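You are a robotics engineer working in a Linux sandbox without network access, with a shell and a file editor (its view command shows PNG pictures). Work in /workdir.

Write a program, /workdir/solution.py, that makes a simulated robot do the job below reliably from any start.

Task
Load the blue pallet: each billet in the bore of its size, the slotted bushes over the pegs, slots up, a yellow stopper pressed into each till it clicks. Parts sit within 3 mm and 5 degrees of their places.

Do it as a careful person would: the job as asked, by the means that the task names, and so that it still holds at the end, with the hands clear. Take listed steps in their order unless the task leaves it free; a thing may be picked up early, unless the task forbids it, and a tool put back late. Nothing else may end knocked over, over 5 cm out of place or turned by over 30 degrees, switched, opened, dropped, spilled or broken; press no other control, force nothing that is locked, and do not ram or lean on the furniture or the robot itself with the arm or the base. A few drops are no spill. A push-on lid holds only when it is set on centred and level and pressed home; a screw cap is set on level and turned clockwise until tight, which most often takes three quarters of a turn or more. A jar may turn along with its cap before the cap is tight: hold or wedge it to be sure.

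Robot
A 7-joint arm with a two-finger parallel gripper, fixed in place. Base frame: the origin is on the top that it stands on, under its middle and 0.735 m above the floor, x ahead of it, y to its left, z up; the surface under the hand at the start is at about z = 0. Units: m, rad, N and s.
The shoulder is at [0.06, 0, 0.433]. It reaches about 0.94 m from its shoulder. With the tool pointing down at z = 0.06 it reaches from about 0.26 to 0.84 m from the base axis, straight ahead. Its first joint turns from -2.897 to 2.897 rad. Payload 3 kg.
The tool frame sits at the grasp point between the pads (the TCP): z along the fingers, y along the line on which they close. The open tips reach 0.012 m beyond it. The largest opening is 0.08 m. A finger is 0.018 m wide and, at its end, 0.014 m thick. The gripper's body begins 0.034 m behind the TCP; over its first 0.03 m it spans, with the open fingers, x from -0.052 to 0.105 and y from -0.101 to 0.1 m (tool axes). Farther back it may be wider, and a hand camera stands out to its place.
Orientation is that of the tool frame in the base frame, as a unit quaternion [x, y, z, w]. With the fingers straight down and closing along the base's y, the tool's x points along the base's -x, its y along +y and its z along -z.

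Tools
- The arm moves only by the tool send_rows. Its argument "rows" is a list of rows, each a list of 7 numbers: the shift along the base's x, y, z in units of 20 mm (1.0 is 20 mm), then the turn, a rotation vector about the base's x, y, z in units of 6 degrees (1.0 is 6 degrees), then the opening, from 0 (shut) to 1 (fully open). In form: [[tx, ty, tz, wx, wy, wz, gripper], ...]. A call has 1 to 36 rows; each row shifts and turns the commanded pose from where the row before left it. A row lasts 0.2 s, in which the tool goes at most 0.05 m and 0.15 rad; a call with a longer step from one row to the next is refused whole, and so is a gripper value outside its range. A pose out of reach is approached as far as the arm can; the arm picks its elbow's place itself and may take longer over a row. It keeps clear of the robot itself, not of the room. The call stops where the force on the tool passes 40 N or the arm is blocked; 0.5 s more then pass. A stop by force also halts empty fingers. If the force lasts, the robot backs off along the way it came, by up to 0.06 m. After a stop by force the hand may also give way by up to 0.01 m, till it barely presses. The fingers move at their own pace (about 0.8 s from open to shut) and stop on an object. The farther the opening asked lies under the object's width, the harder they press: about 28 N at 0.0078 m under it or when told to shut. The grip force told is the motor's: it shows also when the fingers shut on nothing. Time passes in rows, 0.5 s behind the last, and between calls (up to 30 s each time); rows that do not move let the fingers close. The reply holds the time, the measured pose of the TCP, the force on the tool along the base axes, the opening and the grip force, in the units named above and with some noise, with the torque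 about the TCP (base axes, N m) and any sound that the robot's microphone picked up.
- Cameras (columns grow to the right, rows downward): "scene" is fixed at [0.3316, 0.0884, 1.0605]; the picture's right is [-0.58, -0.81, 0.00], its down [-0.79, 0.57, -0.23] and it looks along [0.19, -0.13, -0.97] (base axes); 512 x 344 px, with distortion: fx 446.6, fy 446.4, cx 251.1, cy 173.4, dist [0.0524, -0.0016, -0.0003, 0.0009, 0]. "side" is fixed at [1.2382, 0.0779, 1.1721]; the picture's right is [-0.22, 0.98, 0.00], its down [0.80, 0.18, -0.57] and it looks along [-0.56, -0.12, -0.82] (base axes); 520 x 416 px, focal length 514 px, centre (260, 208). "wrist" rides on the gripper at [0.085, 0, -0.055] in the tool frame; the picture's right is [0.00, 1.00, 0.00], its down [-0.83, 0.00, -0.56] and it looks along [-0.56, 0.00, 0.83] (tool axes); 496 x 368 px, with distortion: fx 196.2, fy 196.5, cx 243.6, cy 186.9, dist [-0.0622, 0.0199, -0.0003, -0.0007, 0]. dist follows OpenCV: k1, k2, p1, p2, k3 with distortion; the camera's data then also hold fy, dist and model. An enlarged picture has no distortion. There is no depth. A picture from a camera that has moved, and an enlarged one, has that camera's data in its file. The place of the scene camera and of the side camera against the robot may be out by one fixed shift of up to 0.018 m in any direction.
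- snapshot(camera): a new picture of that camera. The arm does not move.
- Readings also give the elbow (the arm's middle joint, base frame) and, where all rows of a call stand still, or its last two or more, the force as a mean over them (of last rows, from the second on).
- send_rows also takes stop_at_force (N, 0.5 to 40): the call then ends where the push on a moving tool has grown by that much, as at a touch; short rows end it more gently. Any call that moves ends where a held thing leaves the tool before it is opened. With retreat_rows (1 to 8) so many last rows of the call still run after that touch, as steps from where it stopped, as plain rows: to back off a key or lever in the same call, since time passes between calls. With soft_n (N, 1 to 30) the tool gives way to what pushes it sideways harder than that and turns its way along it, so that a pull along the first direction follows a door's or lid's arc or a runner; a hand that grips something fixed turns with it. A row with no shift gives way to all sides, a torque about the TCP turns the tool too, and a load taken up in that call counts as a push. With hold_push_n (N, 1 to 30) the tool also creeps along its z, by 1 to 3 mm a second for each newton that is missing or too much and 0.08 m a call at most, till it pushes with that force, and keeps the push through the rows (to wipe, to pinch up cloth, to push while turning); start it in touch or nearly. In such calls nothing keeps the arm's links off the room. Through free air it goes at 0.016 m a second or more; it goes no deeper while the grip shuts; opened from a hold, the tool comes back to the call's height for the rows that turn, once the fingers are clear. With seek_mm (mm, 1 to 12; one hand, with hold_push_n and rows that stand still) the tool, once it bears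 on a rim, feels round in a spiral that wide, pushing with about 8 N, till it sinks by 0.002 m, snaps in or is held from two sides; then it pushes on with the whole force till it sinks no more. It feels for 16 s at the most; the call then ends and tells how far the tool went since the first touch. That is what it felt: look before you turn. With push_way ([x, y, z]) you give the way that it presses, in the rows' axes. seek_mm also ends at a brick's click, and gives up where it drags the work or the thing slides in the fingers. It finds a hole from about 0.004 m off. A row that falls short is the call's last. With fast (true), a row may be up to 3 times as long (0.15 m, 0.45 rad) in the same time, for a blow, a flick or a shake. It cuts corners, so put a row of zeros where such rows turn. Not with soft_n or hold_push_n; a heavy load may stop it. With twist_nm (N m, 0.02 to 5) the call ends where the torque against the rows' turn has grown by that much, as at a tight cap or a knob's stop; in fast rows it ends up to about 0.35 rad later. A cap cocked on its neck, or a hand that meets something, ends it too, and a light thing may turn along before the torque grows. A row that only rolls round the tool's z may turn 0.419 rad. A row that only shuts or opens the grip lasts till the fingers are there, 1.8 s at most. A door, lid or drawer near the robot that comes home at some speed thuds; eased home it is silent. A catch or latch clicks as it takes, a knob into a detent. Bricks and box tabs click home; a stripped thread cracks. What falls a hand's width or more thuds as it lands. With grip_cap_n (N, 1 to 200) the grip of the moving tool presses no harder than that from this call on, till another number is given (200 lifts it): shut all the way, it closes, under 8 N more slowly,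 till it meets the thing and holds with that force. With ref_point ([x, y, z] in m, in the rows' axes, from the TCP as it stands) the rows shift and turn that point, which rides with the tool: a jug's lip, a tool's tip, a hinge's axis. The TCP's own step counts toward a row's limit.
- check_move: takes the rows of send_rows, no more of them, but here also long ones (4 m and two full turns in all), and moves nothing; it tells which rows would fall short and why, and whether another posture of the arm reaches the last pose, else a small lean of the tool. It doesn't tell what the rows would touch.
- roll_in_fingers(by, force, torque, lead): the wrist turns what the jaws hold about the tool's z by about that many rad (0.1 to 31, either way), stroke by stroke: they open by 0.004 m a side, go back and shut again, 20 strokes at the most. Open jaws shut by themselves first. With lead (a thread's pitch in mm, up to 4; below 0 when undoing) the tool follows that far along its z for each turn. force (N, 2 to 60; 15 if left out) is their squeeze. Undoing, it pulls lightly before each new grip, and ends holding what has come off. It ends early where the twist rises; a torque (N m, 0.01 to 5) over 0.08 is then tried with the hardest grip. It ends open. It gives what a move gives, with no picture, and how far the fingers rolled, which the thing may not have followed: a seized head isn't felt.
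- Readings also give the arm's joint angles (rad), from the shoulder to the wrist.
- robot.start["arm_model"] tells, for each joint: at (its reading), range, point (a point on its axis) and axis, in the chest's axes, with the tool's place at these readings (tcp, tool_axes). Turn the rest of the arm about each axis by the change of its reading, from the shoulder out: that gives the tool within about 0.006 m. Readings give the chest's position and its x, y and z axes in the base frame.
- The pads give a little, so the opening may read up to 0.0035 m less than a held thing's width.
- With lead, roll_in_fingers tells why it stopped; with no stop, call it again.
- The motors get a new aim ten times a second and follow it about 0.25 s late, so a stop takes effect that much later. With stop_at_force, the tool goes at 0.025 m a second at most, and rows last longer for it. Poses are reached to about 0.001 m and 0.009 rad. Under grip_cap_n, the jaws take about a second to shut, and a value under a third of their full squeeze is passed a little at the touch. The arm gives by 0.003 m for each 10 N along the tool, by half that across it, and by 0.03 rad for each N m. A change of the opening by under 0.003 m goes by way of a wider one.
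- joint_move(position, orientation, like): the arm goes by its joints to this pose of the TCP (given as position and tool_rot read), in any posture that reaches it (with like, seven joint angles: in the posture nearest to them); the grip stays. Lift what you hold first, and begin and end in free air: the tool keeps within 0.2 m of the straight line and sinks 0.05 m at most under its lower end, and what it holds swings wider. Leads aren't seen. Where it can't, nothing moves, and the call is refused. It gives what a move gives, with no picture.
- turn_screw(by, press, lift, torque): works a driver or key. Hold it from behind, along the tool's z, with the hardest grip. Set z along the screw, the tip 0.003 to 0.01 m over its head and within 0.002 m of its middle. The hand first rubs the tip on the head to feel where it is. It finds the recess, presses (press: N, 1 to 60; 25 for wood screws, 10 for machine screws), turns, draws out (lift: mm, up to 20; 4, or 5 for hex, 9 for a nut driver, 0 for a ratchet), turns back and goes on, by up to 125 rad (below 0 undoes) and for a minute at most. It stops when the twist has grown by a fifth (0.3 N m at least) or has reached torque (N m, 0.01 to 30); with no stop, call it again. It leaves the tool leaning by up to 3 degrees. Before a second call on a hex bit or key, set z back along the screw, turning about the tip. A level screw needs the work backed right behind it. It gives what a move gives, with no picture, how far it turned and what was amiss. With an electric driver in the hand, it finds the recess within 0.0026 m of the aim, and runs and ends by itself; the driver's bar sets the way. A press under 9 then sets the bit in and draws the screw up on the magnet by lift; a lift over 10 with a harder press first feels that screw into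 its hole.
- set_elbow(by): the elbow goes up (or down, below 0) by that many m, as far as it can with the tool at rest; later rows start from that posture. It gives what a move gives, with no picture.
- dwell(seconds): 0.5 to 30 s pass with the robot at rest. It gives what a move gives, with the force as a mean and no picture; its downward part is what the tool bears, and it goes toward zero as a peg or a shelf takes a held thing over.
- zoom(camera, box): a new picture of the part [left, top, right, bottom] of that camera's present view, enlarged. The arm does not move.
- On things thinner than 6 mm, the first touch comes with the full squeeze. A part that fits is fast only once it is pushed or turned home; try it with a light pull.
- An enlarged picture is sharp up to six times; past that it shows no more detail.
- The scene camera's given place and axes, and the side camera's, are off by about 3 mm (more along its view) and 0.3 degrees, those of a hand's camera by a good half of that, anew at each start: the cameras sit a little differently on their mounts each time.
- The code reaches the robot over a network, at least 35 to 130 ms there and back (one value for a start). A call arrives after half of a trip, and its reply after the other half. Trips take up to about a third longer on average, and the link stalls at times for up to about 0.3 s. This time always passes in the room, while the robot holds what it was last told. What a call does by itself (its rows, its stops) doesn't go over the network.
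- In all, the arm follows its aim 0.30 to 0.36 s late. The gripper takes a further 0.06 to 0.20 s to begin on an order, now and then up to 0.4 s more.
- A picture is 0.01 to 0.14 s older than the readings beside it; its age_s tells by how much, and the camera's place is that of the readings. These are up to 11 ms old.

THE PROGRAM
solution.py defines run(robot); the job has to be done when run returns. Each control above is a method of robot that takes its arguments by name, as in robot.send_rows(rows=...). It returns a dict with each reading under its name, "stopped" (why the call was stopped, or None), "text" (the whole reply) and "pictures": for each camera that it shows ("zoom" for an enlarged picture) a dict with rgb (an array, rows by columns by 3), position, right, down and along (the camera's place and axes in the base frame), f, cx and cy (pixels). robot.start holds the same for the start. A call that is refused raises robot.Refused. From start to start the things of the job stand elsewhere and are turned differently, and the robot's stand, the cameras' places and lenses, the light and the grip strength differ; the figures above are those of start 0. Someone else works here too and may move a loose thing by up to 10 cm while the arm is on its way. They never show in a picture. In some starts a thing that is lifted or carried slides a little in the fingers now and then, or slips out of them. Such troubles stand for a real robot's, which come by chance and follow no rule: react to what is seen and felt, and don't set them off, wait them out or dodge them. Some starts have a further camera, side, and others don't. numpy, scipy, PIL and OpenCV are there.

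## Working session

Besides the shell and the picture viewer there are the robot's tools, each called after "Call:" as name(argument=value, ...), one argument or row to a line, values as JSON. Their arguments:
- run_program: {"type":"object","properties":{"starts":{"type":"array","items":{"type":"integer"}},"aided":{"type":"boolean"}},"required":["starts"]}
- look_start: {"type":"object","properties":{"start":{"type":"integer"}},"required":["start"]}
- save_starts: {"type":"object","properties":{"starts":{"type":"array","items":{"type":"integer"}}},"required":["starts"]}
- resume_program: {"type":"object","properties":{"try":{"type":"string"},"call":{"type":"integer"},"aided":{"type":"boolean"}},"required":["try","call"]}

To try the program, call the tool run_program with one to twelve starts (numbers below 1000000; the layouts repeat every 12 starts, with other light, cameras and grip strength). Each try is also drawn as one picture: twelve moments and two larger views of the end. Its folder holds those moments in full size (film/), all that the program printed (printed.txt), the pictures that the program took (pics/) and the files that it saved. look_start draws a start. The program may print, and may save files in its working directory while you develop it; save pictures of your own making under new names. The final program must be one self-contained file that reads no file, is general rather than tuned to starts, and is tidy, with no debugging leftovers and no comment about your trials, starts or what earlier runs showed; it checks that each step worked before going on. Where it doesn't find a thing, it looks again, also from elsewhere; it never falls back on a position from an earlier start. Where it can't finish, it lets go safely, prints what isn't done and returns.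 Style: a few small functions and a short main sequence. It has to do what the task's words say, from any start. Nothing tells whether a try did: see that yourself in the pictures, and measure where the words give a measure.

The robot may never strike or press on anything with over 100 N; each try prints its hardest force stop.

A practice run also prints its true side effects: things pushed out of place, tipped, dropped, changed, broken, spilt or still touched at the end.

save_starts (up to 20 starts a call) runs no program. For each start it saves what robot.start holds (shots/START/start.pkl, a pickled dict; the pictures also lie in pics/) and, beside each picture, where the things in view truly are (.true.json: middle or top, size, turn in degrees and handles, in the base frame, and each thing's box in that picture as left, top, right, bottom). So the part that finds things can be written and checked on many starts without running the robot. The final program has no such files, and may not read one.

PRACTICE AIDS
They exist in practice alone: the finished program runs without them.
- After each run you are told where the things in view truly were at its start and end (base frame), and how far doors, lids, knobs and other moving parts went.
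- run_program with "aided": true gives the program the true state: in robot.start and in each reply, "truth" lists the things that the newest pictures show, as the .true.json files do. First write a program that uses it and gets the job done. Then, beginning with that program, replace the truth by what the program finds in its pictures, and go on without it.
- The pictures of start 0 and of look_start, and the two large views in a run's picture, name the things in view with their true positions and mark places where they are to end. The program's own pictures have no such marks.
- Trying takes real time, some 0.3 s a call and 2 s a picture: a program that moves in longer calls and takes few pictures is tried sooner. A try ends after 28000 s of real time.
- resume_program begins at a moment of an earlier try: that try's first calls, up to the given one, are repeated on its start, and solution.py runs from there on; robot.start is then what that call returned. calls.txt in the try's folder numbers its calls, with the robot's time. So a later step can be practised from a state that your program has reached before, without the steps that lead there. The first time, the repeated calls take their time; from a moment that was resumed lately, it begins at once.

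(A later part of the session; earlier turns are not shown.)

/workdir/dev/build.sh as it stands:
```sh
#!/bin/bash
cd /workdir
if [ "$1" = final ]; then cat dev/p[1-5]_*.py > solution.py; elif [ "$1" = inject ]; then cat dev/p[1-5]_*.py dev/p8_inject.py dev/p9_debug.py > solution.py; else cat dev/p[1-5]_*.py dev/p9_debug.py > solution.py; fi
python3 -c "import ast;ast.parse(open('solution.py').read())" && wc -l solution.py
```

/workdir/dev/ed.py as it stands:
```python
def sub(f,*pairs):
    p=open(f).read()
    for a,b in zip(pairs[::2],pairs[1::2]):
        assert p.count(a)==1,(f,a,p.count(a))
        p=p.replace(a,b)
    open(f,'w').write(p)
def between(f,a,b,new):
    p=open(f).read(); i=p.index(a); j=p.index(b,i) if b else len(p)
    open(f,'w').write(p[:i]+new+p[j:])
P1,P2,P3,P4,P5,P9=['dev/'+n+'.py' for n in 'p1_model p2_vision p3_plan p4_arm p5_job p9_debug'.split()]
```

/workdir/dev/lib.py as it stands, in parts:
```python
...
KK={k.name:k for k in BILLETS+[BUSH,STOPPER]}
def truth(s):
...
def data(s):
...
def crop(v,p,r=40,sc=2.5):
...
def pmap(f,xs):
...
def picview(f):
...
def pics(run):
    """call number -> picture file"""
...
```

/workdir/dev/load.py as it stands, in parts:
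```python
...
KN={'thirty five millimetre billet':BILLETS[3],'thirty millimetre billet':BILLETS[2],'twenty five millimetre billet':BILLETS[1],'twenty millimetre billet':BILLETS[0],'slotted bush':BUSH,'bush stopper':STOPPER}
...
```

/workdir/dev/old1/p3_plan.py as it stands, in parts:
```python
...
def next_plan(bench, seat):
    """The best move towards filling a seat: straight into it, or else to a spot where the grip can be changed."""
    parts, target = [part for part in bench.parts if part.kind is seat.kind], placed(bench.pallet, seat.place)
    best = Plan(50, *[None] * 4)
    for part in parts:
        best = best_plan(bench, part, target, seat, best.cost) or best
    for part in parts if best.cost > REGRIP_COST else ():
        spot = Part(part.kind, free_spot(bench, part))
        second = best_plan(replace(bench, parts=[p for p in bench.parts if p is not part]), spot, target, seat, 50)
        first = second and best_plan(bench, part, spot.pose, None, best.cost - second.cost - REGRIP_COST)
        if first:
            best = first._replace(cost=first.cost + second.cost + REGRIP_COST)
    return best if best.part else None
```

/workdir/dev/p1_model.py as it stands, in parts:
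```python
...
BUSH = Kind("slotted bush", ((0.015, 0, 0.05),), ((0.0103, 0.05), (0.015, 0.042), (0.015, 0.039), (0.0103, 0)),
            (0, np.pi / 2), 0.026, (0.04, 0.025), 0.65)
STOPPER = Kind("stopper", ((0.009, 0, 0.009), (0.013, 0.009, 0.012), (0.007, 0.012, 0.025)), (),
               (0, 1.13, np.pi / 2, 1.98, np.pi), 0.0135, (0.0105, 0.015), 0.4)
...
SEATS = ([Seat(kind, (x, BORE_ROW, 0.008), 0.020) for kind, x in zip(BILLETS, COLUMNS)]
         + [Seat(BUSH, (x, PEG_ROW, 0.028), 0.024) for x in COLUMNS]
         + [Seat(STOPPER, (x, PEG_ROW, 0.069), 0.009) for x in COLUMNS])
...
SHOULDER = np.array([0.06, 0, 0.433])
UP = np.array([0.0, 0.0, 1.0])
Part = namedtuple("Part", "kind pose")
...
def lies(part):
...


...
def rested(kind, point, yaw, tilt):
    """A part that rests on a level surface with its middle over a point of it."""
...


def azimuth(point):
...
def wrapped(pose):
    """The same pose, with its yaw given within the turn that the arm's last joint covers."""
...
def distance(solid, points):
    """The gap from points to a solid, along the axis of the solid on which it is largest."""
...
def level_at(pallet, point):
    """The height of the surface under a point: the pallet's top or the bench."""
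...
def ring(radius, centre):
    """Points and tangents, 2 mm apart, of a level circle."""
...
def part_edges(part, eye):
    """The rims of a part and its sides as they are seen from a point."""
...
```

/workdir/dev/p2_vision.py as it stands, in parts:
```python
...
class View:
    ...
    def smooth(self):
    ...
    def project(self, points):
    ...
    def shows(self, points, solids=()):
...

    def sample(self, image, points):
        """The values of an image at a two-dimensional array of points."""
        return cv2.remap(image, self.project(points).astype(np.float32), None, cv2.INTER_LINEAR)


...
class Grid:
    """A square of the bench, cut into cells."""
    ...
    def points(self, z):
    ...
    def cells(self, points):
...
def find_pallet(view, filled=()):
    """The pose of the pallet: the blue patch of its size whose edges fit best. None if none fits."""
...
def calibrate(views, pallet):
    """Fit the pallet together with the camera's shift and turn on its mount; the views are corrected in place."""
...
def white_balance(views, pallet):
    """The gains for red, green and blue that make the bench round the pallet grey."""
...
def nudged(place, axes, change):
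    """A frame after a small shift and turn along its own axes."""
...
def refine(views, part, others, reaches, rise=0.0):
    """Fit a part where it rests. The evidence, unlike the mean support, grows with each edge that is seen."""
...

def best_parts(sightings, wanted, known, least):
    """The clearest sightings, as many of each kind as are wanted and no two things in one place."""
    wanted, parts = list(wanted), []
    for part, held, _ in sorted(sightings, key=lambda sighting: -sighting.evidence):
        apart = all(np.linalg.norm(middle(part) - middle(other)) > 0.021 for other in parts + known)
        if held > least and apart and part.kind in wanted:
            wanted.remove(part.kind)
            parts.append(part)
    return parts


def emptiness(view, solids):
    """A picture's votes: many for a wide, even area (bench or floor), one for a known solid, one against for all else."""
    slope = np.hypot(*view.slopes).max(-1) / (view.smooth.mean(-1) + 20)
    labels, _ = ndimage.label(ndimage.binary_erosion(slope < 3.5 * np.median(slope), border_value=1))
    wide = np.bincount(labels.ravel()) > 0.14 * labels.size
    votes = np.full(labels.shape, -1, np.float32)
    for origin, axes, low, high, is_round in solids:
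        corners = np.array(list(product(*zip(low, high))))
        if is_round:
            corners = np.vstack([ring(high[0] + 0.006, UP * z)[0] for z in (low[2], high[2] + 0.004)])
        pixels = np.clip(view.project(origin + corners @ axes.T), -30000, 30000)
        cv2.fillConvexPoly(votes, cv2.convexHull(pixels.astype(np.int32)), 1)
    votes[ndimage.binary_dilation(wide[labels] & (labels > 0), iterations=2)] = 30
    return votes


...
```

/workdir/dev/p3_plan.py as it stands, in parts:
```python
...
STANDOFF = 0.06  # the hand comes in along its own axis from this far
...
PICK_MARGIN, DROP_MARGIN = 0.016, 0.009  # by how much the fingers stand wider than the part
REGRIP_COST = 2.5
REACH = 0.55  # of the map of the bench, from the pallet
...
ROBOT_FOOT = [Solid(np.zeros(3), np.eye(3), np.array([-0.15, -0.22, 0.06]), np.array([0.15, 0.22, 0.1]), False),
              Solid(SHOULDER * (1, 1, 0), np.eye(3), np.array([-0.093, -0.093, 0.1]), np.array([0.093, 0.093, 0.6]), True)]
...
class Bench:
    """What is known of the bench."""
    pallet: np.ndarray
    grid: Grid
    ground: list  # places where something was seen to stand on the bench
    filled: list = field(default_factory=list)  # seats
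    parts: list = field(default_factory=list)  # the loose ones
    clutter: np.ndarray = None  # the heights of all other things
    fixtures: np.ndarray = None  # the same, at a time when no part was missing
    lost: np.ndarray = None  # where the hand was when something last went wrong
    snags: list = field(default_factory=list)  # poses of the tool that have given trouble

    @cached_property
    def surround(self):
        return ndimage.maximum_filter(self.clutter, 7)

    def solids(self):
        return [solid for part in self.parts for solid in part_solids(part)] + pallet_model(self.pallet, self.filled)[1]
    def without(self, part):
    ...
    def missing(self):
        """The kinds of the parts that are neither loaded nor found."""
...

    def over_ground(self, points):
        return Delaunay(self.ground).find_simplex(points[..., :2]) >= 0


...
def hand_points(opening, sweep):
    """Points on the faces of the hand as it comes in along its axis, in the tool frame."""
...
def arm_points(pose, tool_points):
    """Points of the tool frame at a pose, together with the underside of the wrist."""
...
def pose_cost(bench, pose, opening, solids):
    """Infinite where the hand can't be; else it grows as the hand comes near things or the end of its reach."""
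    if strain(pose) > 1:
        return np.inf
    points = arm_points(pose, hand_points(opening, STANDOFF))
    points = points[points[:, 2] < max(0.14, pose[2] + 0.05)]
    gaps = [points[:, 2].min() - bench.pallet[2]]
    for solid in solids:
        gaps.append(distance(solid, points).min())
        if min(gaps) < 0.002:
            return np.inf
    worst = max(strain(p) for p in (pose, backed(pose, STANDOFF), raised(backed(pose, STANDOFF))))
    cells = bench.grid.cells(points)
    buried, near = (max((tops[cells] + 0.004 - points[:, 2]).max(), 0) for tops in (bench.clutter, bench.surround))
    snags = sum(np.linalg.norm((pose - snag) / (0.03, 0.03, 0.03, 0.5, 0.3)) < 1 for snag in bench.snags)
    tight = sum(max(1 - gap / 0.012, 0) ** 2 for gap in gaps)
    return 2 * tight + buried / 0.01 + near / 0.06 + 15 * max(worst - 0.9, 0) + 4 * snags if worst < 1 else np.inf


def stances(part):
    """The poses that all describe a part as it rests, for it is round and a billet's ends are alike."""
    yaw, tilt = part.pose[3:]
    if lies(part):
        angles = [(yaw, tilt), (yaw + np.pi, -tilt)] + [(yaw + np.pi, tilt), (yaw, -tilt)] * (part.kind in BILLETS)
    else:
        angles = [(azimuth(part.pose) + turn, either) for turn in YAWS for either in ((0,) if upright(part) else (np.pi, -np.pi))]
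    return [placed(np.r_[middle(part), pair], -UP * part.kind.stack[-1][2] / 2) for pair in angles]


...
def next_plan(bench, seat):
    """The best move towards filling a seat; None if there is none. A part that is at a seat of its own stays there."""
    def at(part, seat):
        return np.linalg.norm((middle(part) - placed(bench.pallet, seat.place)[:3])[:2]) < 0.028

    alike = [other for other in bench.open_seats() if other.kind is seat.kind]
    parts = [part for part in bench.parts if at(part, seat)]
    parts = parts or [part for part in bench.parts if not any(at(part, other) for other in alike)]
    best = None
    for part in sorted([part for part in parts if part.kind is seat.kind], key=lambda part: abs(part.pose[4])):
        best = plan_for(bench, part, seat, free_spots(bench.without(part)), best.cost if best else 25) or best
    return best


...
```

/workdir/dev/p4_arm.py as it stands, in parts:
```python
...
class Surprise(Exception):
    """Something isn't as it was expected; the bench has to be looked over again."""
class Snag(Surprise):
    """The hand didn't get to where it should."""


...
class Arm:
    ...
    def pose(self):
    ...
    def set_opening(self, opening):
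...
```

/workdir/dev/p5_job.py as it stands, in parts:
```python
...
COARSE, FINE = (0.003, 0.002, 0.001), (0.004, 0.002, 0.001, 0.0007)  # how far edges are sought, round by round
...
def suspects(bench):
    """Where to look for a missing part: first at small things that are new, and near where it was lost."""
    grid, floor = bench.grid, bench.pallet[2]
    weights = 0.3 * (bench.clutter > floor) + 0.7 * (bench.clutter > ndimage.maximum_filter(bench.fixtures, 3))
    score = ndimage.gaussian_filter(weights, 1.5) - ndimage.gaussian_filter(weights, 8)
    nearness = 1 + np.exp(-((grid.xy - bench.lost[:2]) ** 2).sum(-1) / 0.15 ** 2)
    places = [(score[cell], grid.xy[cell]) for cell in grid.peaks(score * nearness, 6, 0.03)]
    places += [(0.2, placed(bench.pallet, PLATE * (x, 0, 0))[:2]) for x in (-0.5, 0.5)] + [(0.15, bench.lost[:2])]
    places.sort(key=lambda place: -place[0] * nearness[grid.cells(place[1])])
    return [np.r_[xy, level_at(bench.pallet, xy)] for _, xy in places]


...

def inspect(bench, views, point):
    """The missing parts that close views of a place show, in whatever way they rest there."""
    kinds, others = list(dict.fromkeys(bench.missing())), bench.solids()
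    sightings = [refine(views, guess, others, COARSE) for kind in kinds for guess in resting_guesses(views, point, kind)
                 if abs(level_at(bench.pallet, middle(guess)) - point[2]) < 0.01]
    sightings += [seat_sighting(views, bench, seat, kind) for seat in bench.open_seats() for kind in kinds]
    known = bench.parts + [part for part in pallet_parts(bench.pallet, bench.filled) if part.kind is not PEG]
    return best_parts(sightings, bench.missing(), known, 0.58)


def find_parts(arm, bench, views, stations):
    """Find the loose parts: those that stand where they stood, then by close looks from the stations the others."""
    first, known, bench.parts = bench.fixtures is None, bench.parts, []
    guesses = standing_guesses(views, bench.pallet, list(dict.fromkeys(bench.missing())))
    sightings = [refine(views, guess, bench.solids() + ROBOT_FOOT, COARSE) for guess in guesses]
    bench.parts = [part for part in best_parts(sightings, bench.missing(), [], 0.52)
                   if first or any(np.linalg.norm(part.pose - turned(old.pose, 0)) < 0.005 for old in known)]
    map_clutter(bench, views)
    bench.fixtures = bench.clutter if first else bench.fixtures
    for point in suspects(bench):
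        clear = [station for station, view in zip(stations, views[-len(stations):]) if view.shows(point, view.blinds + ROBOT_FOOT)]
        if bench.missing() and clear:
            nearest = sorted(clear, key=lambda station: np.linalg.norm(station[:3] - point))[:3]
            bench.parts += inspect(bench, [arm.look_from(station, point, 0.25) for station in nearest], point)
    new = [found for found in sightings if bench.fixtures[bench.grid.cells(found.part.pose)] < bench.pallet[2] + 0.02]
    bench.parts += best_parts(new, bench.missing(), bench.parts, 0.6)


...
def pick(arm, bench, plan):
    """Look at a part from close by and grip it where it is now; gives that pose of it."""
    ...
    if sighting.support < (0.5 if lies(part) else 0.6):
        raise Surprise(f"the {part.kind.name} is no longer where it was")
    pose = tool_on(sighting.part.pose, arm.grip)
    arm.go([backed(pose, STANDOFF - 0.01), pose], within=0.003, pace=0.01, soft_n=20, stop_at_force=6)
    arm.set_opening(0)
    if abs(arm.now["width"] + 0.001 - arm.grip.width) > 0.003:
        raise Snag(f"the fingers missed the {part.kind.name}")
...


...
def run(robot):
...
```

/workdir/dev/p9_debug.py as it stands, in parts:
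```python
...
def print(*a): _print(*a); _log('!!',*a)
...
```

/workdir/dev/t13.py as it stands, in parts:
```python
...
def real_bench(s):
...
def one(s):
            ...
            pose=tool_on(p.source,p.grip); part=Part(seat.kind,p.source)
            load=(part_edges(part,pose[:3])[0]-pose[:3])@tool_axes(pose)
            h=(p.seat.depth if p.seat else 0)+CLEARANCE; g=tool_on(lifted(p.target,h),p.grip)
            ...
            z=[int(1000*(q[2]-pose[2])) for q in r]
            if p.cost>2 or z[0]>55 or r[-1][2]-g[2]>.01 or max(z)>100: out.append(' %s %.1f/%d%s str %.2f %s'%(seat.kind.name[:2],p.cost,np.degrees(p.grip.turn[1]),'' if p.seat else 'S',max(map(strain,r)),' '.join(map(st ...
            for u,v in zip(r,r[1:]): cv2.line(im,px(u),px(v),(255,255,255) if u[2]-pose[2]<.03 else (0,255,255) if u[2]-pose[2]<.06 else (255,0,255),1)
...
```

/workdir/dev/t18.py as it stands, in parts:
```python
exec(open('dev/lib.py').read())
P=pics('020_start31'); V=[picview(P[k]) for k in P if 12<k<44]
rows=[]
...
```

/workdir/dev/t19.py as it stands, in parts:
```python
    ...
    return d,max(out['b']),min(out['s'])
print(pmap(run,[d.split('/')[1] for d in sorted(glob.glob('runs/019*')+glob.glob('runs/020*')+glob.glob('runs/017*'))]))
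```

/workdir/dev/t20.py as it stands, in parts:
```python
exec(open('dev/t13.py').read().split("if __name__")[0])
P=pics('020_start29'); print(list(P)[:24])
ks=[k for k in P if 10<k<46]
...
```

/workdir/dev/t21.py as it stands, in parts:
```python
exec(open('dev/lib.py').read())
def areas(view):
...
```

View /workdir/dev/a.png

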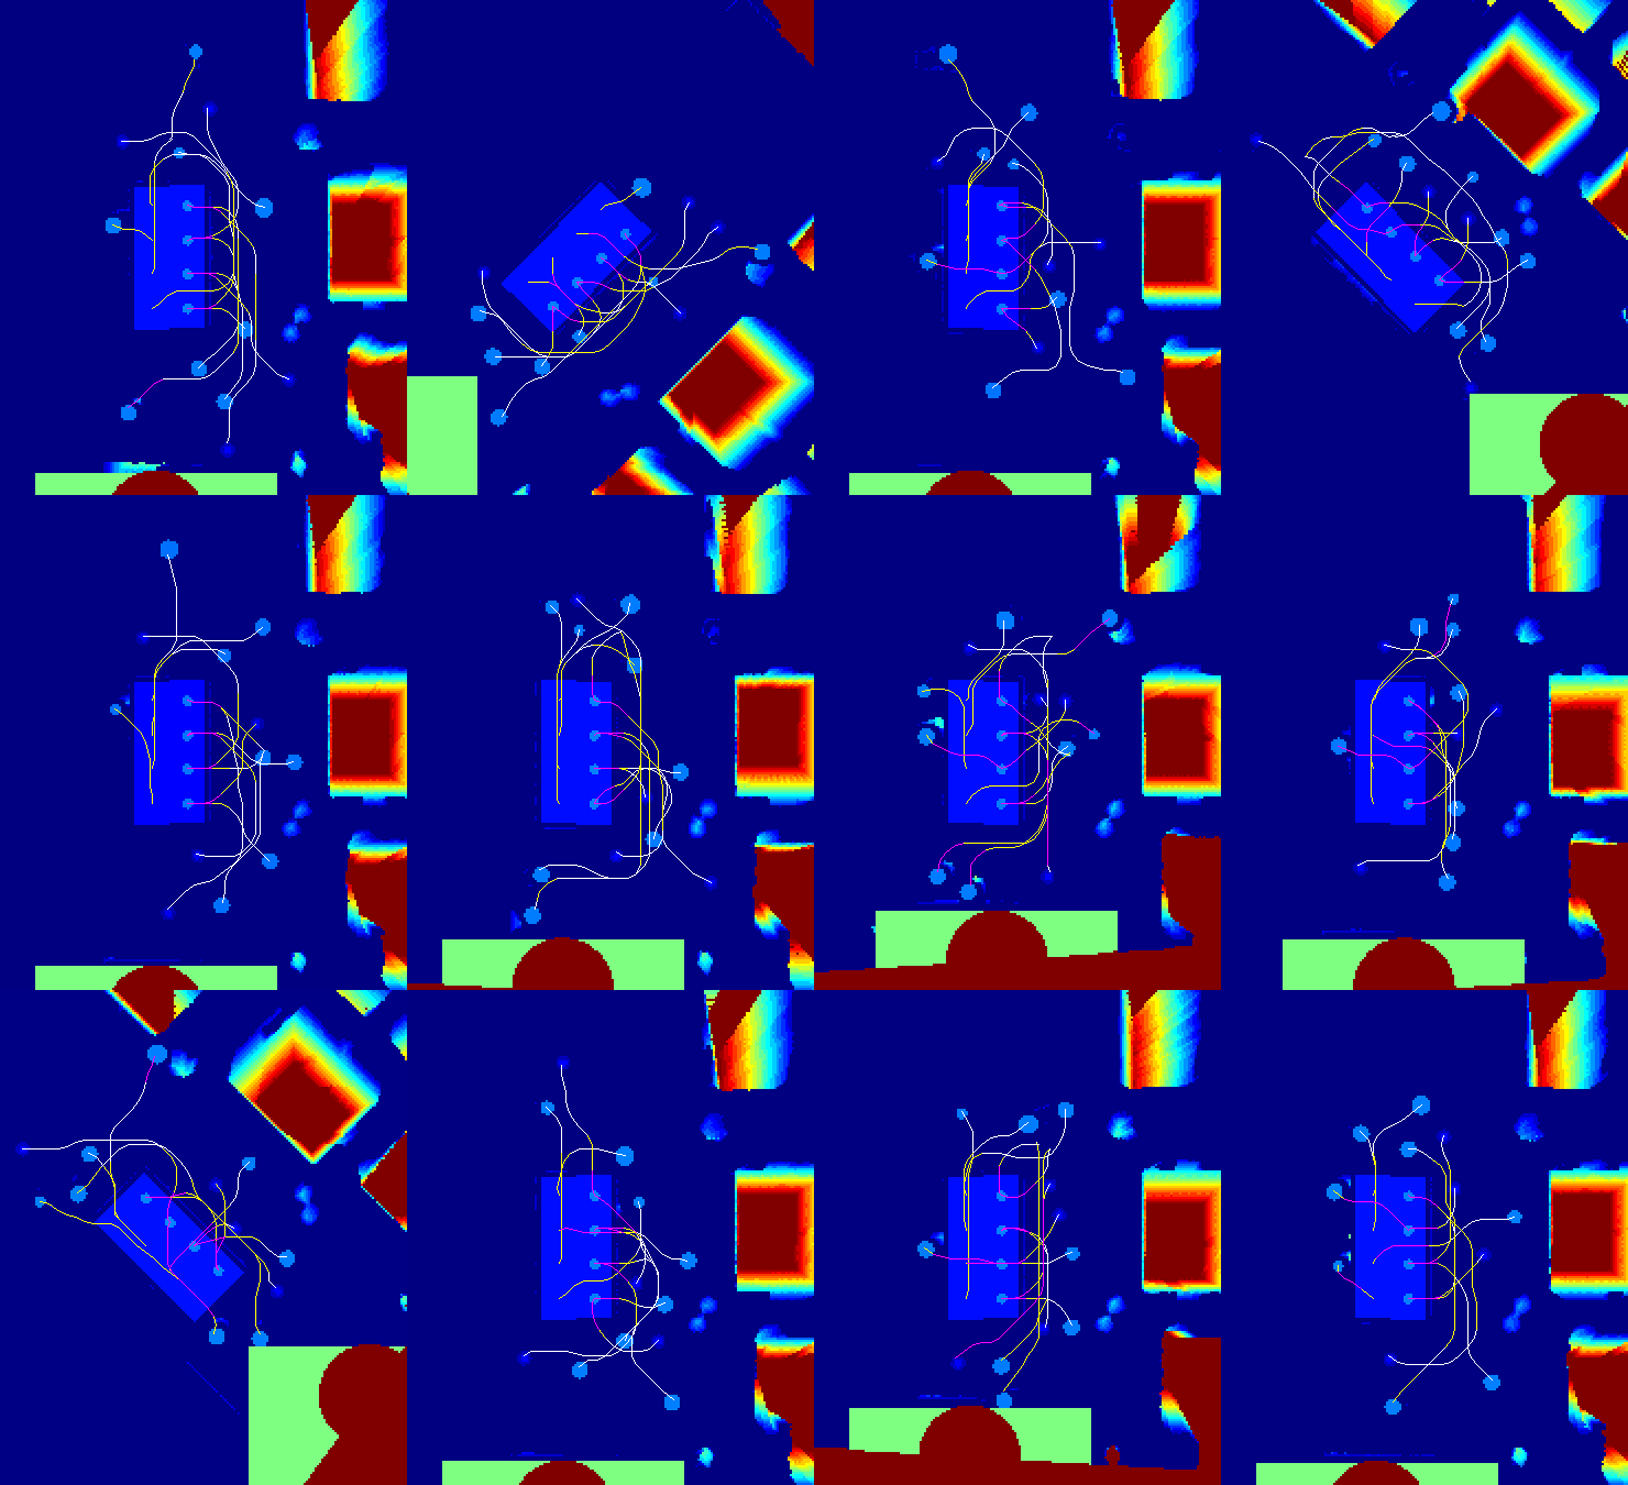

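```bash
cd /workdir; cat > /tmp/e.py <<'EOF'
exec(open('dev/ed.py').read())
between(P2,'def emptiness',None,'''def even_areas(view):
    """A picture's even areas, numbered from 1."""
    slope = np.hypot(*view.slopes).max(-1) / (view.smooth.mean(-1) + 20)
    return ndimage.label(ndimage.binary_erosion(slope < 3.5 * np.median(slope), border_value=1))[0]


def bare_masks(views, points):
    """Where each view shows bench or floor: in its wide even areas, and in lesser ones that those of others cover."""
    areas = [even_areas(view) for view in views]
    shares = [np.r_[0, np.bincount(area.ravel())[1:]] / area.size for area in areas]
    under = [view.sample(area.astype(np.float32), points, cv2.INTER_NEAREST).astype(int) for view, area in zip(views, areas)]
    bare = np.any([share[numbers] > 0.14 for share, numbers in zip(shares, under)], 0)
    for area, share, numbers in zip(areas, shares, under):
        covered = np.bincount(numbers[bare], minlength=len(share)) > 0.85 * np.bincount(numbers.flat, minlength=len(share))
        yield ndimage.binary_dilation((share > np.where(covered, 0.01, 0.14))[area], iterations=2)


def silhouettes(view, solids):
    mask = np.zeros(view.rgb.shape[:2], np.uint8)
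    for origin, axes, low, high, is_round in solids:
        corners = np.array(list(product(*zip(low, high))))
        if is_round:
            corners = np.vstack([ring(high[0] + 0.006, UP * z)[0] for z in (low[2], high[2] + 0.004)])
        pixels = np.clip(view.project(origin + corners @ axes.T), -30000, 30000)
        cv2.fillConvexPoly(mask, cv2.convexHull(pixels.astype(np.int32)), 1)
    return mask


def clutter_heights(views, grid, floor, solids):
    """How high unknown things may stand on each cell: up to where the views vote for empty space.

    A line of sight to bare bench casts many votes for that, one to a known solid one, and any other one against.
    """
    votes = [np.select([bare, silhouettes(view, solids) > 0], [30, 1], -1).astype(np.float32)
             for view, bare in zip(views, bare_masks(views, grid.points(floor)))]
    heights, covered = np.full(grid.xy.shape[:2], floor), True
    for z in floor + np.arange(0.01, 0.3, 0.01):
        covered &= sum(view.sample(image, grid.points(z)) for view, image in zip(views, votes)) <= 0
        heights[covered] = z + 0.005
    return heights
''')
sub(P2,'''    def sample(self, image, points):''','''    def sample(self, image, points, method=cv2.INTER_LINEAR):''','None, cv2.INTER_LINEAR)','None, method)')
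sub(P3,'''    def over_ground(self, points):''','''    def vacate(self, points):
        """Cut the clutter down under points that the hand has reached."""
        lowest = np.full(self.clutter.shape, 1.0)
        np.minimum.at(lowest, self.grid.cells(points), points[:, 2] - 0.005)
        self.clutter = np.clip(ndimage.minimum_filter(lowest, 3), self.pallet[2], self.clutter)

    def over_ground(self, points):''')
sub(P5,'''    arm.set_opening(0)
''','''    bench.vacate(arm_points(pose, hand_points(arm.opening, STANDOFF)))
    arm.set_opening(0)
''')
sub('dev/t13.py','''            load=(part''','''            b.vacate(arm_points(pose, hand_points(p.grip.width+.016, STANDOFF)))
            load=(part''','or max(z)>100','or max(z)>105')
EOF
python3 /tmp/e.py; OMP_NUM_THREADS=1 timeout 560 python3 dev/t13.py
```

```text
layout 0 9s wrong []
 25 7.0/42S str 0.90 40 40 40 40 20 20 20 20 20 20 20 20
 st 5.0/42S str 0.69 19 19 19 19 19 19 19 19 19 29 29 29 35 35 35 35 35 35 35 35 19 19
layout 1 9s wrong []
 30 6.3/36 str 0.82 58 58 58 58 19 19 19 19 19 19 20 20 39 52 52 75 75 75 75 52 52 52 52
layout 2 8s wrong []
 35 3.6/36 str 0.91 49 49 49 39 39 19 19 19 19 19 19 19 52 52 52 52 52 52 52
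 sl 2.1/36 str 0.78 25 25 25 19 19 19 19 19 19 19 19 22 22 22 22 22 22 29 31 35 35 35 52 52 75 75 75 75 75
layout 3 9s wrong []
 35 7.9/50S str 0.86 19 19 19 19 19 19
 st 2.7/20 str 0.94 19 19 19 19 19 19 23 43 52 82 93 93 93 102 102 102 102 102
 st 5.8/42S str 0.79 19 30 39 39 39 39 30 24 34 34 29 34 34 34 34 24 24 24 24 19 19 19 19 19 19 19 19 19 19 19 19 19
layout 4 8s wrong []
 35 3.6/36 str 0.92 19 19 19 19 19 19 19 19 19 19 19 19 52 52 52 52 52 52 52
 st 4.1/29S str 0.78 19 19 19 19 19 19 19 19 21 21 25 27 27 27 27 24 24 24 24 24 24 21 19
layout 5 8s wrong []
 sl 5.2/42S str 0.84 20 40 40 40 20 20 20 20 20 20 20 20 20 22 39 39 39 39 39 49 49 49 49 49 49 39 39 39 24 20 20 20 20 20 20 40 40 40 40 40 40 20 20
layout 6 8s wrong []
 30 4.2/0 str 0.70 100 100 100 82 47 36 20 20 20 20 20 20 40 52 52 52 52 52 52 52 52 52 52
 sl 1.1/29 str 0.91 59 59 59 59 59 82 82 82 82 82 82 82 82 75 75
 sl 5.0/50S str 0.80 60 60 60 60 54 54 54 54 54 45 45 45 45 45 45 45 45 45 45 45 20
 st 4.6/36S str 0.79 19 63 63 63 63 63 63 63 63 63 63 63 63 55 47 47 47 47 34 26 19 27 27 27 19 19 19 19 19
layout 7 8s wrong []
layout 8 8s wrong []
 35 8.2/20 str 0.73 40 40 40 20 20 20 20 20 20 20 20 20 40 52 52 52 52 52 52 52 52
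layout 9 8s wrong []
 st 2.2/20 str 0.91 19 19 19 19 19 19 19 19 35 43 43 52 102 102 102 102 102
layout 10 7s wrong []
 sl 6.9/58S str 0.85 49 49 49 49 48 49 51 51 51 51 51 51 51 51 51 51 51 51 51 39 39 49 49 49 49 49 49 36 19 19
 st 4.5/36S str 0.89 63 63 63 63 63 76 76 76 76 76 70 70 63 63 63 63 63 63 63 63 63 50 47 47 47 43 30 22 20
layout 11 7s wrong []
```

```bash
cd /workdir; cat >> dev/lib.py <<'EOF'
def runviews(run):
    """calibrated, white-balanced views of a run by call number (lazy), and the pallet"""
    P=pics(run); ks=list(P); pv=[picview(P[k]) for k in ks[1:5]]
    for v in pv: v.rgb=v.rgb.astype(np.float32)
    pallet,err=calibrate(pv,find_pallet(pv[-1])); g=white_balance(pv,pallet)
    def get(k):
        v=picview(P[k]); v.eye,v.axes=nudged(v.eye,v.axes,err); v.rgb=v.rgb*g; return v
    return ks,get,pallet
EOF
cat > dev/t22.py <<'EOF'
exec(open('dev/lib.py').read())
import re,ast
def one(run):
    ks,get,pallet=runviews(run); V=[get(k) for k in ks[5:21]]; out=[]
    for l in open(f'runs/{run}/log.txt'):
        if l.startswith('best_parts'):
            for name,sup,ev in ast.literal_eval(l[11:l.rindex('(')]):
                kind=[k for k in KK.values() if k.name[:2]==name[:2]][0]; p=Part(kind,np.array(ast.literal_eval(name[2:])))
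                if sup>.55 and lies(p): out.append('%s %s %.2f/%d old %.2f'%(run[-2:],name,sup,ev,refine(V,p,[],COARSE[1:]).support))
    return '\n'.join(out)
print('\n'.join(pmap(one,['020_start29','020_start31','020_start33']+[d.split('/')[1] for d in glob.glob('runs/019*')])))
EOF
OMP_NUM_THREADS=1 timeout 560 python3 dev/t22.py
```

```text
29 35[0.234, -0.624, 0.019, 0.004, 1.571] 0.64/33 old 0.50
29 35[0.284, -0.624, 0.019, 3.147, 1.571] 0.64/33 old 0.50
29 35[0.552, -0.382, 0.019, 1.573, 1.571] 0.67/24 old 0.40
29 35[0.552, -0.332, 0.019, 4.717, 1.571] 0.66/24 old 0.40
29 35[0.284, -0.624, 0.019, 3.141, 1.571] 0.64/32 old 0.50
29 35[0.234, -0.624, 0.019, -0.001, 1.571] 0.63/30 old 0.50
29 35[0.273, -0.59, 0.019, -0.023, 1.571] 0.68/28 old 0.37
29 35[0.324, -0.591, 0.019, 3.122, 1.571] 0.66/26 old 0.36
29 35[0.273, -0.597, 0.019, -0.03, 1.571] 0.58/21 old 0.37
29 35[0.234, -0.624, 0.019, 0.001, 1.571] 0.64/32 old 0.50
29 35[0.284, -0.624, 0.019, 3.144, 1.571] 0.64/32 old 0.50
29 35[0.269, -0.582, 0.019, 0.007, 1.571] 0.59/26 old 0.48
29 35[0.319, -0.581, 0.019, 3.149, 1.571] 0.59/26 old 0.48
29 35[0.284, -0.624, 0.019, 3.147, 1.571] 0.64/33 old 0.50
29 35[0.234, -0.625, 0.019, 0.002, 1.571] 0.62/28 old 0.51
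29 st[0.476, -0.283, 0.018, 5.179, 1.98] 0.71/65 old 0.00
29 35[0.271, -0.583, 0.019, 0.007, 1.571] 0.60/26 old 0.48
29 35[0.321, -0.583, 0.019, 3.149, 1.571] 0.60/26 old 0.48
29 35[0.284, -0.624, 0.019, 3.143, 1.571] 0.66/33 old 0.51
29 35[0.234, -0.624, 0.019, 0.001, 1.571] 0.66/33 old 0.50
29 st[0.476, -0.282, 0.018, 5.171, 1.98] 0.70/65 old 0.00
29 st[0.526, -0.298, 0.009, 2.2, 1.13] 0.73/69 old 0.00
29 st[0.475, -0.283, 0.018, 5.184, 1.98] 0.67/48 old 0.00
29 35[0.27, -0.582, 0.019, -0.002, 1.571] 0.58/24 old 0.47
29 35[0.32, -0.582, 0.019, 3.141, 1.571] 0.58/24 old 0.47
29 st[0.527, -0.298, 0.009, 2.19, 1.13] 0.79/79 old 0.00
29 st[0.476, -0.282, 0.018, 5.181, 1.98] 0.72/68 old 0.00
29 st[0.517, -0.28, 0.018, 5.157, 1.98] 0.60/41 old 0.00
29 35[0.274, -0.59, 0.019, -0.018, 1.571] 0.69/29 old 0.35
29 35[0.324, -0.591, 0.019, 3.125, 1.571] 0.68/28 old 0.36
29 35[0.321, -0.591, 0.019, 3.117, 1.571] 0.61/23 old 0.36
31 35[0.237, -0.574, 0.019, 0.017, 1.571] 0.68/47 old 0.76
31 35[0.287, -0.573, 0.019, 3.168, 1.571] 0.68/47 old 0.76
33 sl[0.643, -0.238, 0.015, 0.568, 1.571] 0.72/115 old 0.03
33 sl[0.685, -0.211, 0.015, 3.711, 1.571] 0.59/65 old 0.03
33 sl[0.648, -0.245, 0.015, 0.602, 1.571] 0.56/57 old 0.03
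33 sl[0.797, -0.039, 0.015, 4.01, 1.571] 0.72/114 old 0.02
33 sl[0.765, -0.078, 0.015, 7.153, 1.571] 0.59/67 old 0.02
33 sl[0.789, -0.034, 0.015, 4.208, 1.571] 0.57/59 old 0.02
33 sl[0.769, -0.016, 0.015, 4.606, 1.571] 0.76/128 old 0.02
33 sl[0.764, -0.065, 0.015, 7.747, 1.571] 0.62/77 old 0.03
33 sl[0.76, -0.015, 0.015, 4.633, 1.571] 0.56/57 old 0.02
33 st[0.586, -0.137, 0.017, 6.044, 1.98] 0.76/77 old 0.00
33 st[0.605, -0.141, 0.008, 2.931, 1.13] 0.58/38 old 0.00
33 st[0.558, -0.167, 0.009, 4.833, 1.13] 0.75/72 old 0.00
33 st[0.779, -0.039, 0.009, 4.802, 1.13] 0.74/70 old 0.00

t2 sl[0.584, -0.367, 0.017, 1.614, 1.571] 0.58/55 old 0.49
t2 sl[0.609, -0.366, 0.017, 1.536, 1.571] 0.56/23 old 0.44

32 sl[0.579, -0.241, 0.015, 0.784, 1.571] 0.72/51 old 0.63
32 sl[0.614, -0.206, 0.015, 3.921, 1.571] 0.77/41 old 0.57

24 sl[0.171, -0.503, 0.015, -0.051, 1.571] 0.58/22 old 0.26
24 sl[0.221, -0.503, 0.015, 3.109, 1.571] 0.57/14 old 0.31
24 sl[0.614, -0.368, 0.015, 1.594, 1.571] 0.59/51 old 0.47
```

```bash
cd /workdir; cat > /tmp/e.py <<'EOF'
exec(open('dev/ed.py').read())
sub(P3,'''    fixtures: np.ndarray = None  # the same, at a time when no part was missing
''','''    fixtures: np.ndarray = None  # the same in the first survey
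    first_views: list = None  # of that survey
''')
between(P3,'    snags = sum(np.linalg.norm','def stances','''    snags = [snag - pose for snag in bench.snags if np.linalg.norm((snag - pose)[:3]) < 0.03]
    if worst > 1 or buried > 0.08 or len(snags) > 3:
        return np.inf
    trouble = sum(1 + 4 * (abs(snag[3]) < 0.5 and abs(snag[4]) < 0.3) for snag in snags)
    tight = sum(max(1 - gap / 0.012, 0) ** 2 for gap in gaps)
    return 2 * tight + buried / 0.01 + near / 0.06 + 15 * max(worst - 0.9, 0) + trouble


''')
sub(P3,'best.cost if best else 25','best.cost if best else MOST_COST','REGRIP_COST = 2.5','REGRIP_COST, MOST_COST = 2.5, 40')
sub(P5,'nearness = 1 + np.exp(-((grid.xy - bench.lost[:2]) ** 2).sum(-1) / 0.15 ** 2)','nearness = 0.4 + np.exp(-((grid.xy - bench.lost[:2]) ** 2).sum(-1) / 0.2 ** 2)')
sub(P5,'''def inspect(bench, views, point):''','''def discounted(bench, found):
    """A part lies only after a fall, so edges that were there in the first survey don't speak for a lying one."""
    if not lies(found.part) or found.support < 0.5:
        return found
    return found._replace(support=found.support - 0.4 * refine(bench.first_views, found.part, [], COARSE[1:]).support)


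def inspect(bench, views, point):''','return best_parts(sightings, bench.missing(), known, 0.58)','return best_parts([discounted(bench, found) for found in sightings], bench.missing(), known, 0.58)')
sub(P5,'''    bench.fixtures = bench.clutter if first else bench.fixtures
''','''    if first:
        bench.fixtures, bench.first_views = bench.clutter, list(views)
''','''            bench.fixtures = bench.clutter
''','')
sub(P5,'''        raise Surprise(f"the {part.kind.name} is no longer where it was")''','''        raise Snag(f"the {part.kind.name} is no longer where it was")''')
sub(P4,'"""The hand didn\'t get to where it should."""','"""A surprise that may be down to the pose of the hand."""')
EOF
python3 /tmp/e.py; cat dev/t10.py
```

```text
exec(open('dev/t3.py').read().split("if len(sys.argv)")[0])
def one(i):
    rng=np.random.default_rng(i); s=i%12; b=bench_of(s); k=[0,1,2,3,4,5,6,7,8,9,10,11,0,3,5,9][i%16]
    for seat in SEATS[:k]:
        b.filled.append(seat); b.parts=b.without(next(p for p in b.parts if p.kind is seat.kind)).parts
    seat=SEATS[k]; mine=[p for p in b.parts if p.kind is seat.kind]; b.parts=[p for p in b.parts if p.kind is not seat.kind]
    for _ in range(200):
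        xy=mine[0].pose[:2]+(b.pallet[:2]-mine[0].pose[:2])*rng.random()+rng.normal(0,.04,2)
        p=rested(seat.kind,(*xy,level_at(b.pallet,xy)),rng.random()*6.28,rng.choice(seat.kind.rests[1:] if seat.kind is STOPPER else [np.pi/2]))
        pts=part_edges(p,UP)[0]
        if min(distance(so,pts).min() for so in b.solids())>-1e-4: break
    b.parts.append(p); gap=min(distance(so,pts).min() for so in b.solids())
    return '%d r%.2f z%.3f yaw%d tilt%.1f gap%d: '%(i,np.linalg.norm(xy-SHOULDER[:2]),p.pose[2],np.degrees(wrapped(p.pose)[3]-azimuth(xy)),p.pose[4],gap*1000)+sim(b,[seat])
from multiprocessing import Pool
with Pool(2) as pool: [print(r,flush=True) for r in pool.imap(one,range(int(sys.argv[1])))]
```

```bash
cd /workdir; cat > dev/t23.py <<'EOF'
exec(open('dev/t13.py').read().split("if __name__")[0])
import copy
def cached(s):
    f=f'/tmp/bench{s}.pkl'
    try: d=pickle.load(open(f,'rb'))
    except Exception:
        b=real_bench(s); d=dict(pallet=b.pallet,ground=b.ground,parts=[(p.kind.name,p.pose) for p in b.parts],clutter=b.clutter); pickle.dump(d,open(f,'wb'))
    return Bench(d['pallet'],Grid(d['pallet'],.55,.004),d['ground'],parts=[Part(KK[n],p) for n,p in d['parts']],clutter=d['clutter'])
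def sim(b,seat):
    out=[]
    for k in range(6):
        t=time.time(); p=next_plan(b,seat)
        if not p: out.append('NONE(%.0fs)'%(time.time()-t)); break
        out.append('%.1f%s(%.0fs)'%(p.cost,'' if p.seat else 'S',time.time()-t))
        b.parts=b.without(p.part).parts
        if p.seat: break
        b.parts.append(Part(seat.kind,p.target))
    return ' '.join(out)
def one(i):
    rng=np.random.default_rng(i); s=i%12; b=cached(s); k=[0,1,2,3,4,5,6,7,8,9,10,11,0,3,5,9,10][i%17]
    for seat in SEATS[:k]:
        b.filled.append(seat); b.parts=b.without(next(p for p in b.parts if p.kind is seat.kind)).parts
    seat=SEATS[k]; mine=[p for p in b.parts if p.kind is seat.kind]; b.parts=[p for p in b.parts if p.kind is not seat.kind]
    for _ in range(200):
        xy=mine[0].pose[:2]+(b.pallet[:2]-mine[0].pose[:2])*rng.random()+rng.normal(0,.05,2)
        p=rested(seat.kind,(*xy,level_at(b.pallet,xy)),rng.random()*6.28,rng.choice(seat.kind.rests[1:] if seat.kind is STOPPER else [np.pi/2]))
        pts=part_edges(p,UP)[0]
        if min(distance(so,pts).min() for so in b.solids()+ROBOT_FOOT)>-1e-4 and b.clutter[b.grid.cells(pts)].max()<.02: break
    b.parts.append(p); gap=min(distance(so,pts).min() for so in b.without(p).solids())
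    return '%d %s r%.2f z%.3f yaw%d tilt%.1f gap%d: '%(i,seat.kind.name[:2],np.linalg.norm(xy-SHOULDER[:2]),p.pose[2],np.degrees(wrapped(p.pose)[3]-azimuth(xy)),p.pose[4],gap*1000)+sim(b,seat)
if __name__=='__main__':
    pmap(lambda_:=cached_:=None,[]) if False else None
EOF
sed -i '$ d' dev/t23.py; cat >> dev/t23.py <<'EOF'
    from multiprocessing import Pool
    for s in range(12): cached(s)
    with Pool(2) as pool: [print(r,flush=True) for r in pool.imap(one,range(int(sys.argv[1]),int(sys.argv[2])))]
EOF
rm -f /tmp/bench*.pkl; OMP_NUM_THREADS=1 timeout 570 python3 dev/t23.py 0 48
```

```text
0 20 r0.54 z0.038 yaw5 tilt1.6 gap0: 6.7S(3s) 0.7(1s)
1 25 r0.47 z0.040 yaw-108 tilt1.6 gap0: 6.5S(5s) 0.5(1s)
2 30 r0.66 z0.013 yaw42 tilt1.6 gap15: 8.7S(3s) 4.6S(4s) 0.6(1s)
3 35 r0.54 z0.017 yaw176 tilt1.6 gap3: 8.4S(4s) 0.6(1s)
4 sl r0.46 z0.040 yaw174 tilt1.6 gap0: 19.1S(2s) 11.3S(3s) 0.1(1s)
5 sl r0.22 z0.015 yaw14 tilt1.6 gap47: 13.5S(3s) 7.3S(4s) 0.0(1s)
6 sl r0.36 z0.014 yaw149 tilt1.6 gap21: 10.7S(7s) 6.3S(3s) 0.1(1s)
7 sl r0.41 z0.014 yaw5 tilt1.6 gap13: 12.5S(2s) 4.3S(2s) 0.1(1s)
8 st r0.41 z0.054 yaw-15 tilt3.1 gap0: 36.2S(5s) 20.3S(2s) 12.7S(3s) 0.8(0s)
9 st r0.49 z0.017 yaw-65 tilt2.0 gap21: 16.2S(5s) 6.8S(3s) 0.8(0s)
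10 st r0.30 z0.053 yaw-86 tilt3.1 gap0: 33.6S(12s) 12.1S(2s) 5.9S(4s) 0.8(1s)
11 st r0.73 z0.013 yaw14 tilt1.6 gap99: 16.8S(4s) 6.2S(4s) 0.8(1s)
12 20 r0.67 z0.010 yaw64 tilt1.6 gap24: 7.0S(2s) 0.7(1s)
13 35 r0.66 z0.017 yaw193 tilt1.6 gap2: 19.2S(6s) 13.7S(6s) 0.5(1s)
14 sl r0.32 z0.013 yaw5 tilt1.6 gap42: 6.6S(4s) 0.0(1s)
15 st r0.50 z0.012 yaw-16 tilt1.6 gap40: 36.0S(14s) 30.7S(7s) 14.6S(4s) 0.8(0s)
16 st r0.34 z0.014 yaw82 tilt2.0 gap13: 18.8S(2s) 8.1S(5s) 0.8(0s)
17 20 r0.61 z0.010 yaw-88 tilt1.6 gap23: 11.2S(2s) 0.6(1s)
18 25 r0.39 z0.040 yaw-4 tilt1.6 gap0: 15.7S(3s) 0.8(1s)
19 30 r0.39 z0.014 yaw171 tilt1.6 gap32: NONE(21s)
20 35 r0.74 z0.018 yaw150 tilt1.6 gap121: 5.5S(4s) 0.5(1s)
21 sl r0.52 z0.015 yaw49 tilt1.6 gap36: 11.2S(8s) 4.8S(4s) 0.1(1s)
22 sl r0.30 z0.015 yaw-84 tilt1.6 gap16: 10.4S(2s) 0.1(1s)
23 sl r0.55 z0.043 yaw44 tilt1.6 gap0: NONE(1s)
24 sl r0.38 z0.015 yaw200 tilt1.6 gap12: 23.5S(2s) 13.4S(3s) 0.1(1s)
25 st r0.62 z0.008 yaw201 tilt1.1 gap113: 12.7S(3s) 5.9S(3s) 0.9(0s)
26 st r0.32 z0.023 yaw-98 tilt3.1 gap16: 29.7S(10s) 24.5S(8s) 15.7S(3s) 6.7S(4s) 0.8(0s)
27 st r0.44 z0.035 yaw-93 tilt1.1 gap0: NONE(1s)
28 st r0.52 z0.034 yaw14 tilt1.1 gap0: 26.6S(2s) 17.7S(4s) 0.8(1s)
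29 20 r0.64 z0.010 yaw98 tilt1.6 gap41: 10.0S(3s) 0.6(1s)
30 35 r0.60 z0.017 yaw218 tilt1.6 gap59: 6.1S(5s) 0.5(1s)
31 sl r0.40 z0.014 yaw-22 tilt1.6 gap3: 10.9S(1s) 4.2S(2s) 0.1(1s)
32 st r0.50 z0.018 yaw80 tilt2.0 gap65: 19.0S(3s) 8.0S(3s) 0.8(0s)
33 st r0.34 z0.017 yaw81 tilt2.0 gap4: 16.5S(5s) 6.8S(4s) 0.8(0s)
34 20 r0.58 z0.010 yaw219 tilt1.6 gap76: 10.9S(3s) 5.9S(3s) 0.6(1s)
35 25 r0.59 z0.041 yaw18 tilt1.6 gap0: 11.7S(11s) 7.0S(4s) 0.6(1s)
36 30 r0.51 z0.043 yaw-47 tilt1.6 gap0: 7.9S(4s) 0.5(1s)
37 35 r0.75 z0.017 yaw-58 tilt1.6 gap43: 5.7S(7s) 0.5(1s)
38 sl r0.55 z0.013 yaw-131 tilt1.6 gap56: 16.0S(4s) 10.1S(5s) 0.0(1s)
39 sl r0.46 z0.014 yaw10 tilt1.6 gap5: 22.1S(1s) 16.6S(2s) 0.1(1s)
40 sl r0.44 z0.012 yaw37 tilt1.6 gap11: 21.8S(2s) 13.4S(3s) 0.1(1s)
41 sl r0.43 z0.043 yaw-59 tilt1.6 gap0: NONE(1s)
42 st r0.53 z0.012 yaw223 tilt1.6 gap4: 30.1S(3s) 22.6S(3s) 7.9S(3s) 0.9(0s)
43 st r0.28 z0.016 yaw134 tilt2.0 gap17: 27.0S(3s) 19.3S(3s) 9.7S(3s) 0.8(0s)
44 st r0.29 z0.018 yaw-56 tilt2.0 gap13: NONE(1s)
45 st r0.42 z0.045 yaw19 tilt2.0 gap0: NONE(1s)
46 20 r0.47 z0.038 yaw-131 tilt1.6 gap0: 11.5S(3s) 5.9S(3s) 0.6(1s)
47 35 r0.45 z0.046 yaw-43 tilt1.6 gap0: 5.3S(9s) 0.7(1s)
```

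```bash
cd /workdir; cat > dev/t24.py <<'EOF'
exec(open('dev/lib.py').read())
def one(s):
    V=data(s)['views']; ims=[]; T=[]
    for t in truth(s):
        if KN.get(t['name']) is BUSH:
            m=np.array(t['centre']); T.append(t['tilt'])
            v=min([v for v in V if v.shows(m+(0,0,.025)) and v.shows(m+(.03,0,.025)) and v.shows(m-(.03,0,0))],key=lambda v:np.linalg.norm(v.eye-m))
            ims.append(np.clip(crop(v,m+(0,0,.02),r=22,sc=2.5),0,255).astype(np.uint8))
    ims=(ims+[ims[0]*0]*4)[:4]
    return T,np.vstack(ims)
R=pmap(one,range(12)); print([r[0] for r in R]); cv2.imwrite('dev/a.png',np.hstack([r[1] for r in R]))
EOF
OMP_NUM_THREADS=1 python3 dev/t24.py; dev/build.sh
```

```text
[[0, 0, 0, 0], [0, 0, 0, 0], [0, 0, 0, 0], [0, 0, 0, 0], [0, 0, 0, 0], [0, 0, 0, 0], [0, 0, 0, 0], [0, 0, 0, 0], [0, 0, 0, 0], [0, 0, 0, 0], [0, 0, 0, 0], [0, 0, 0, 0]]
1368 solution.py
```

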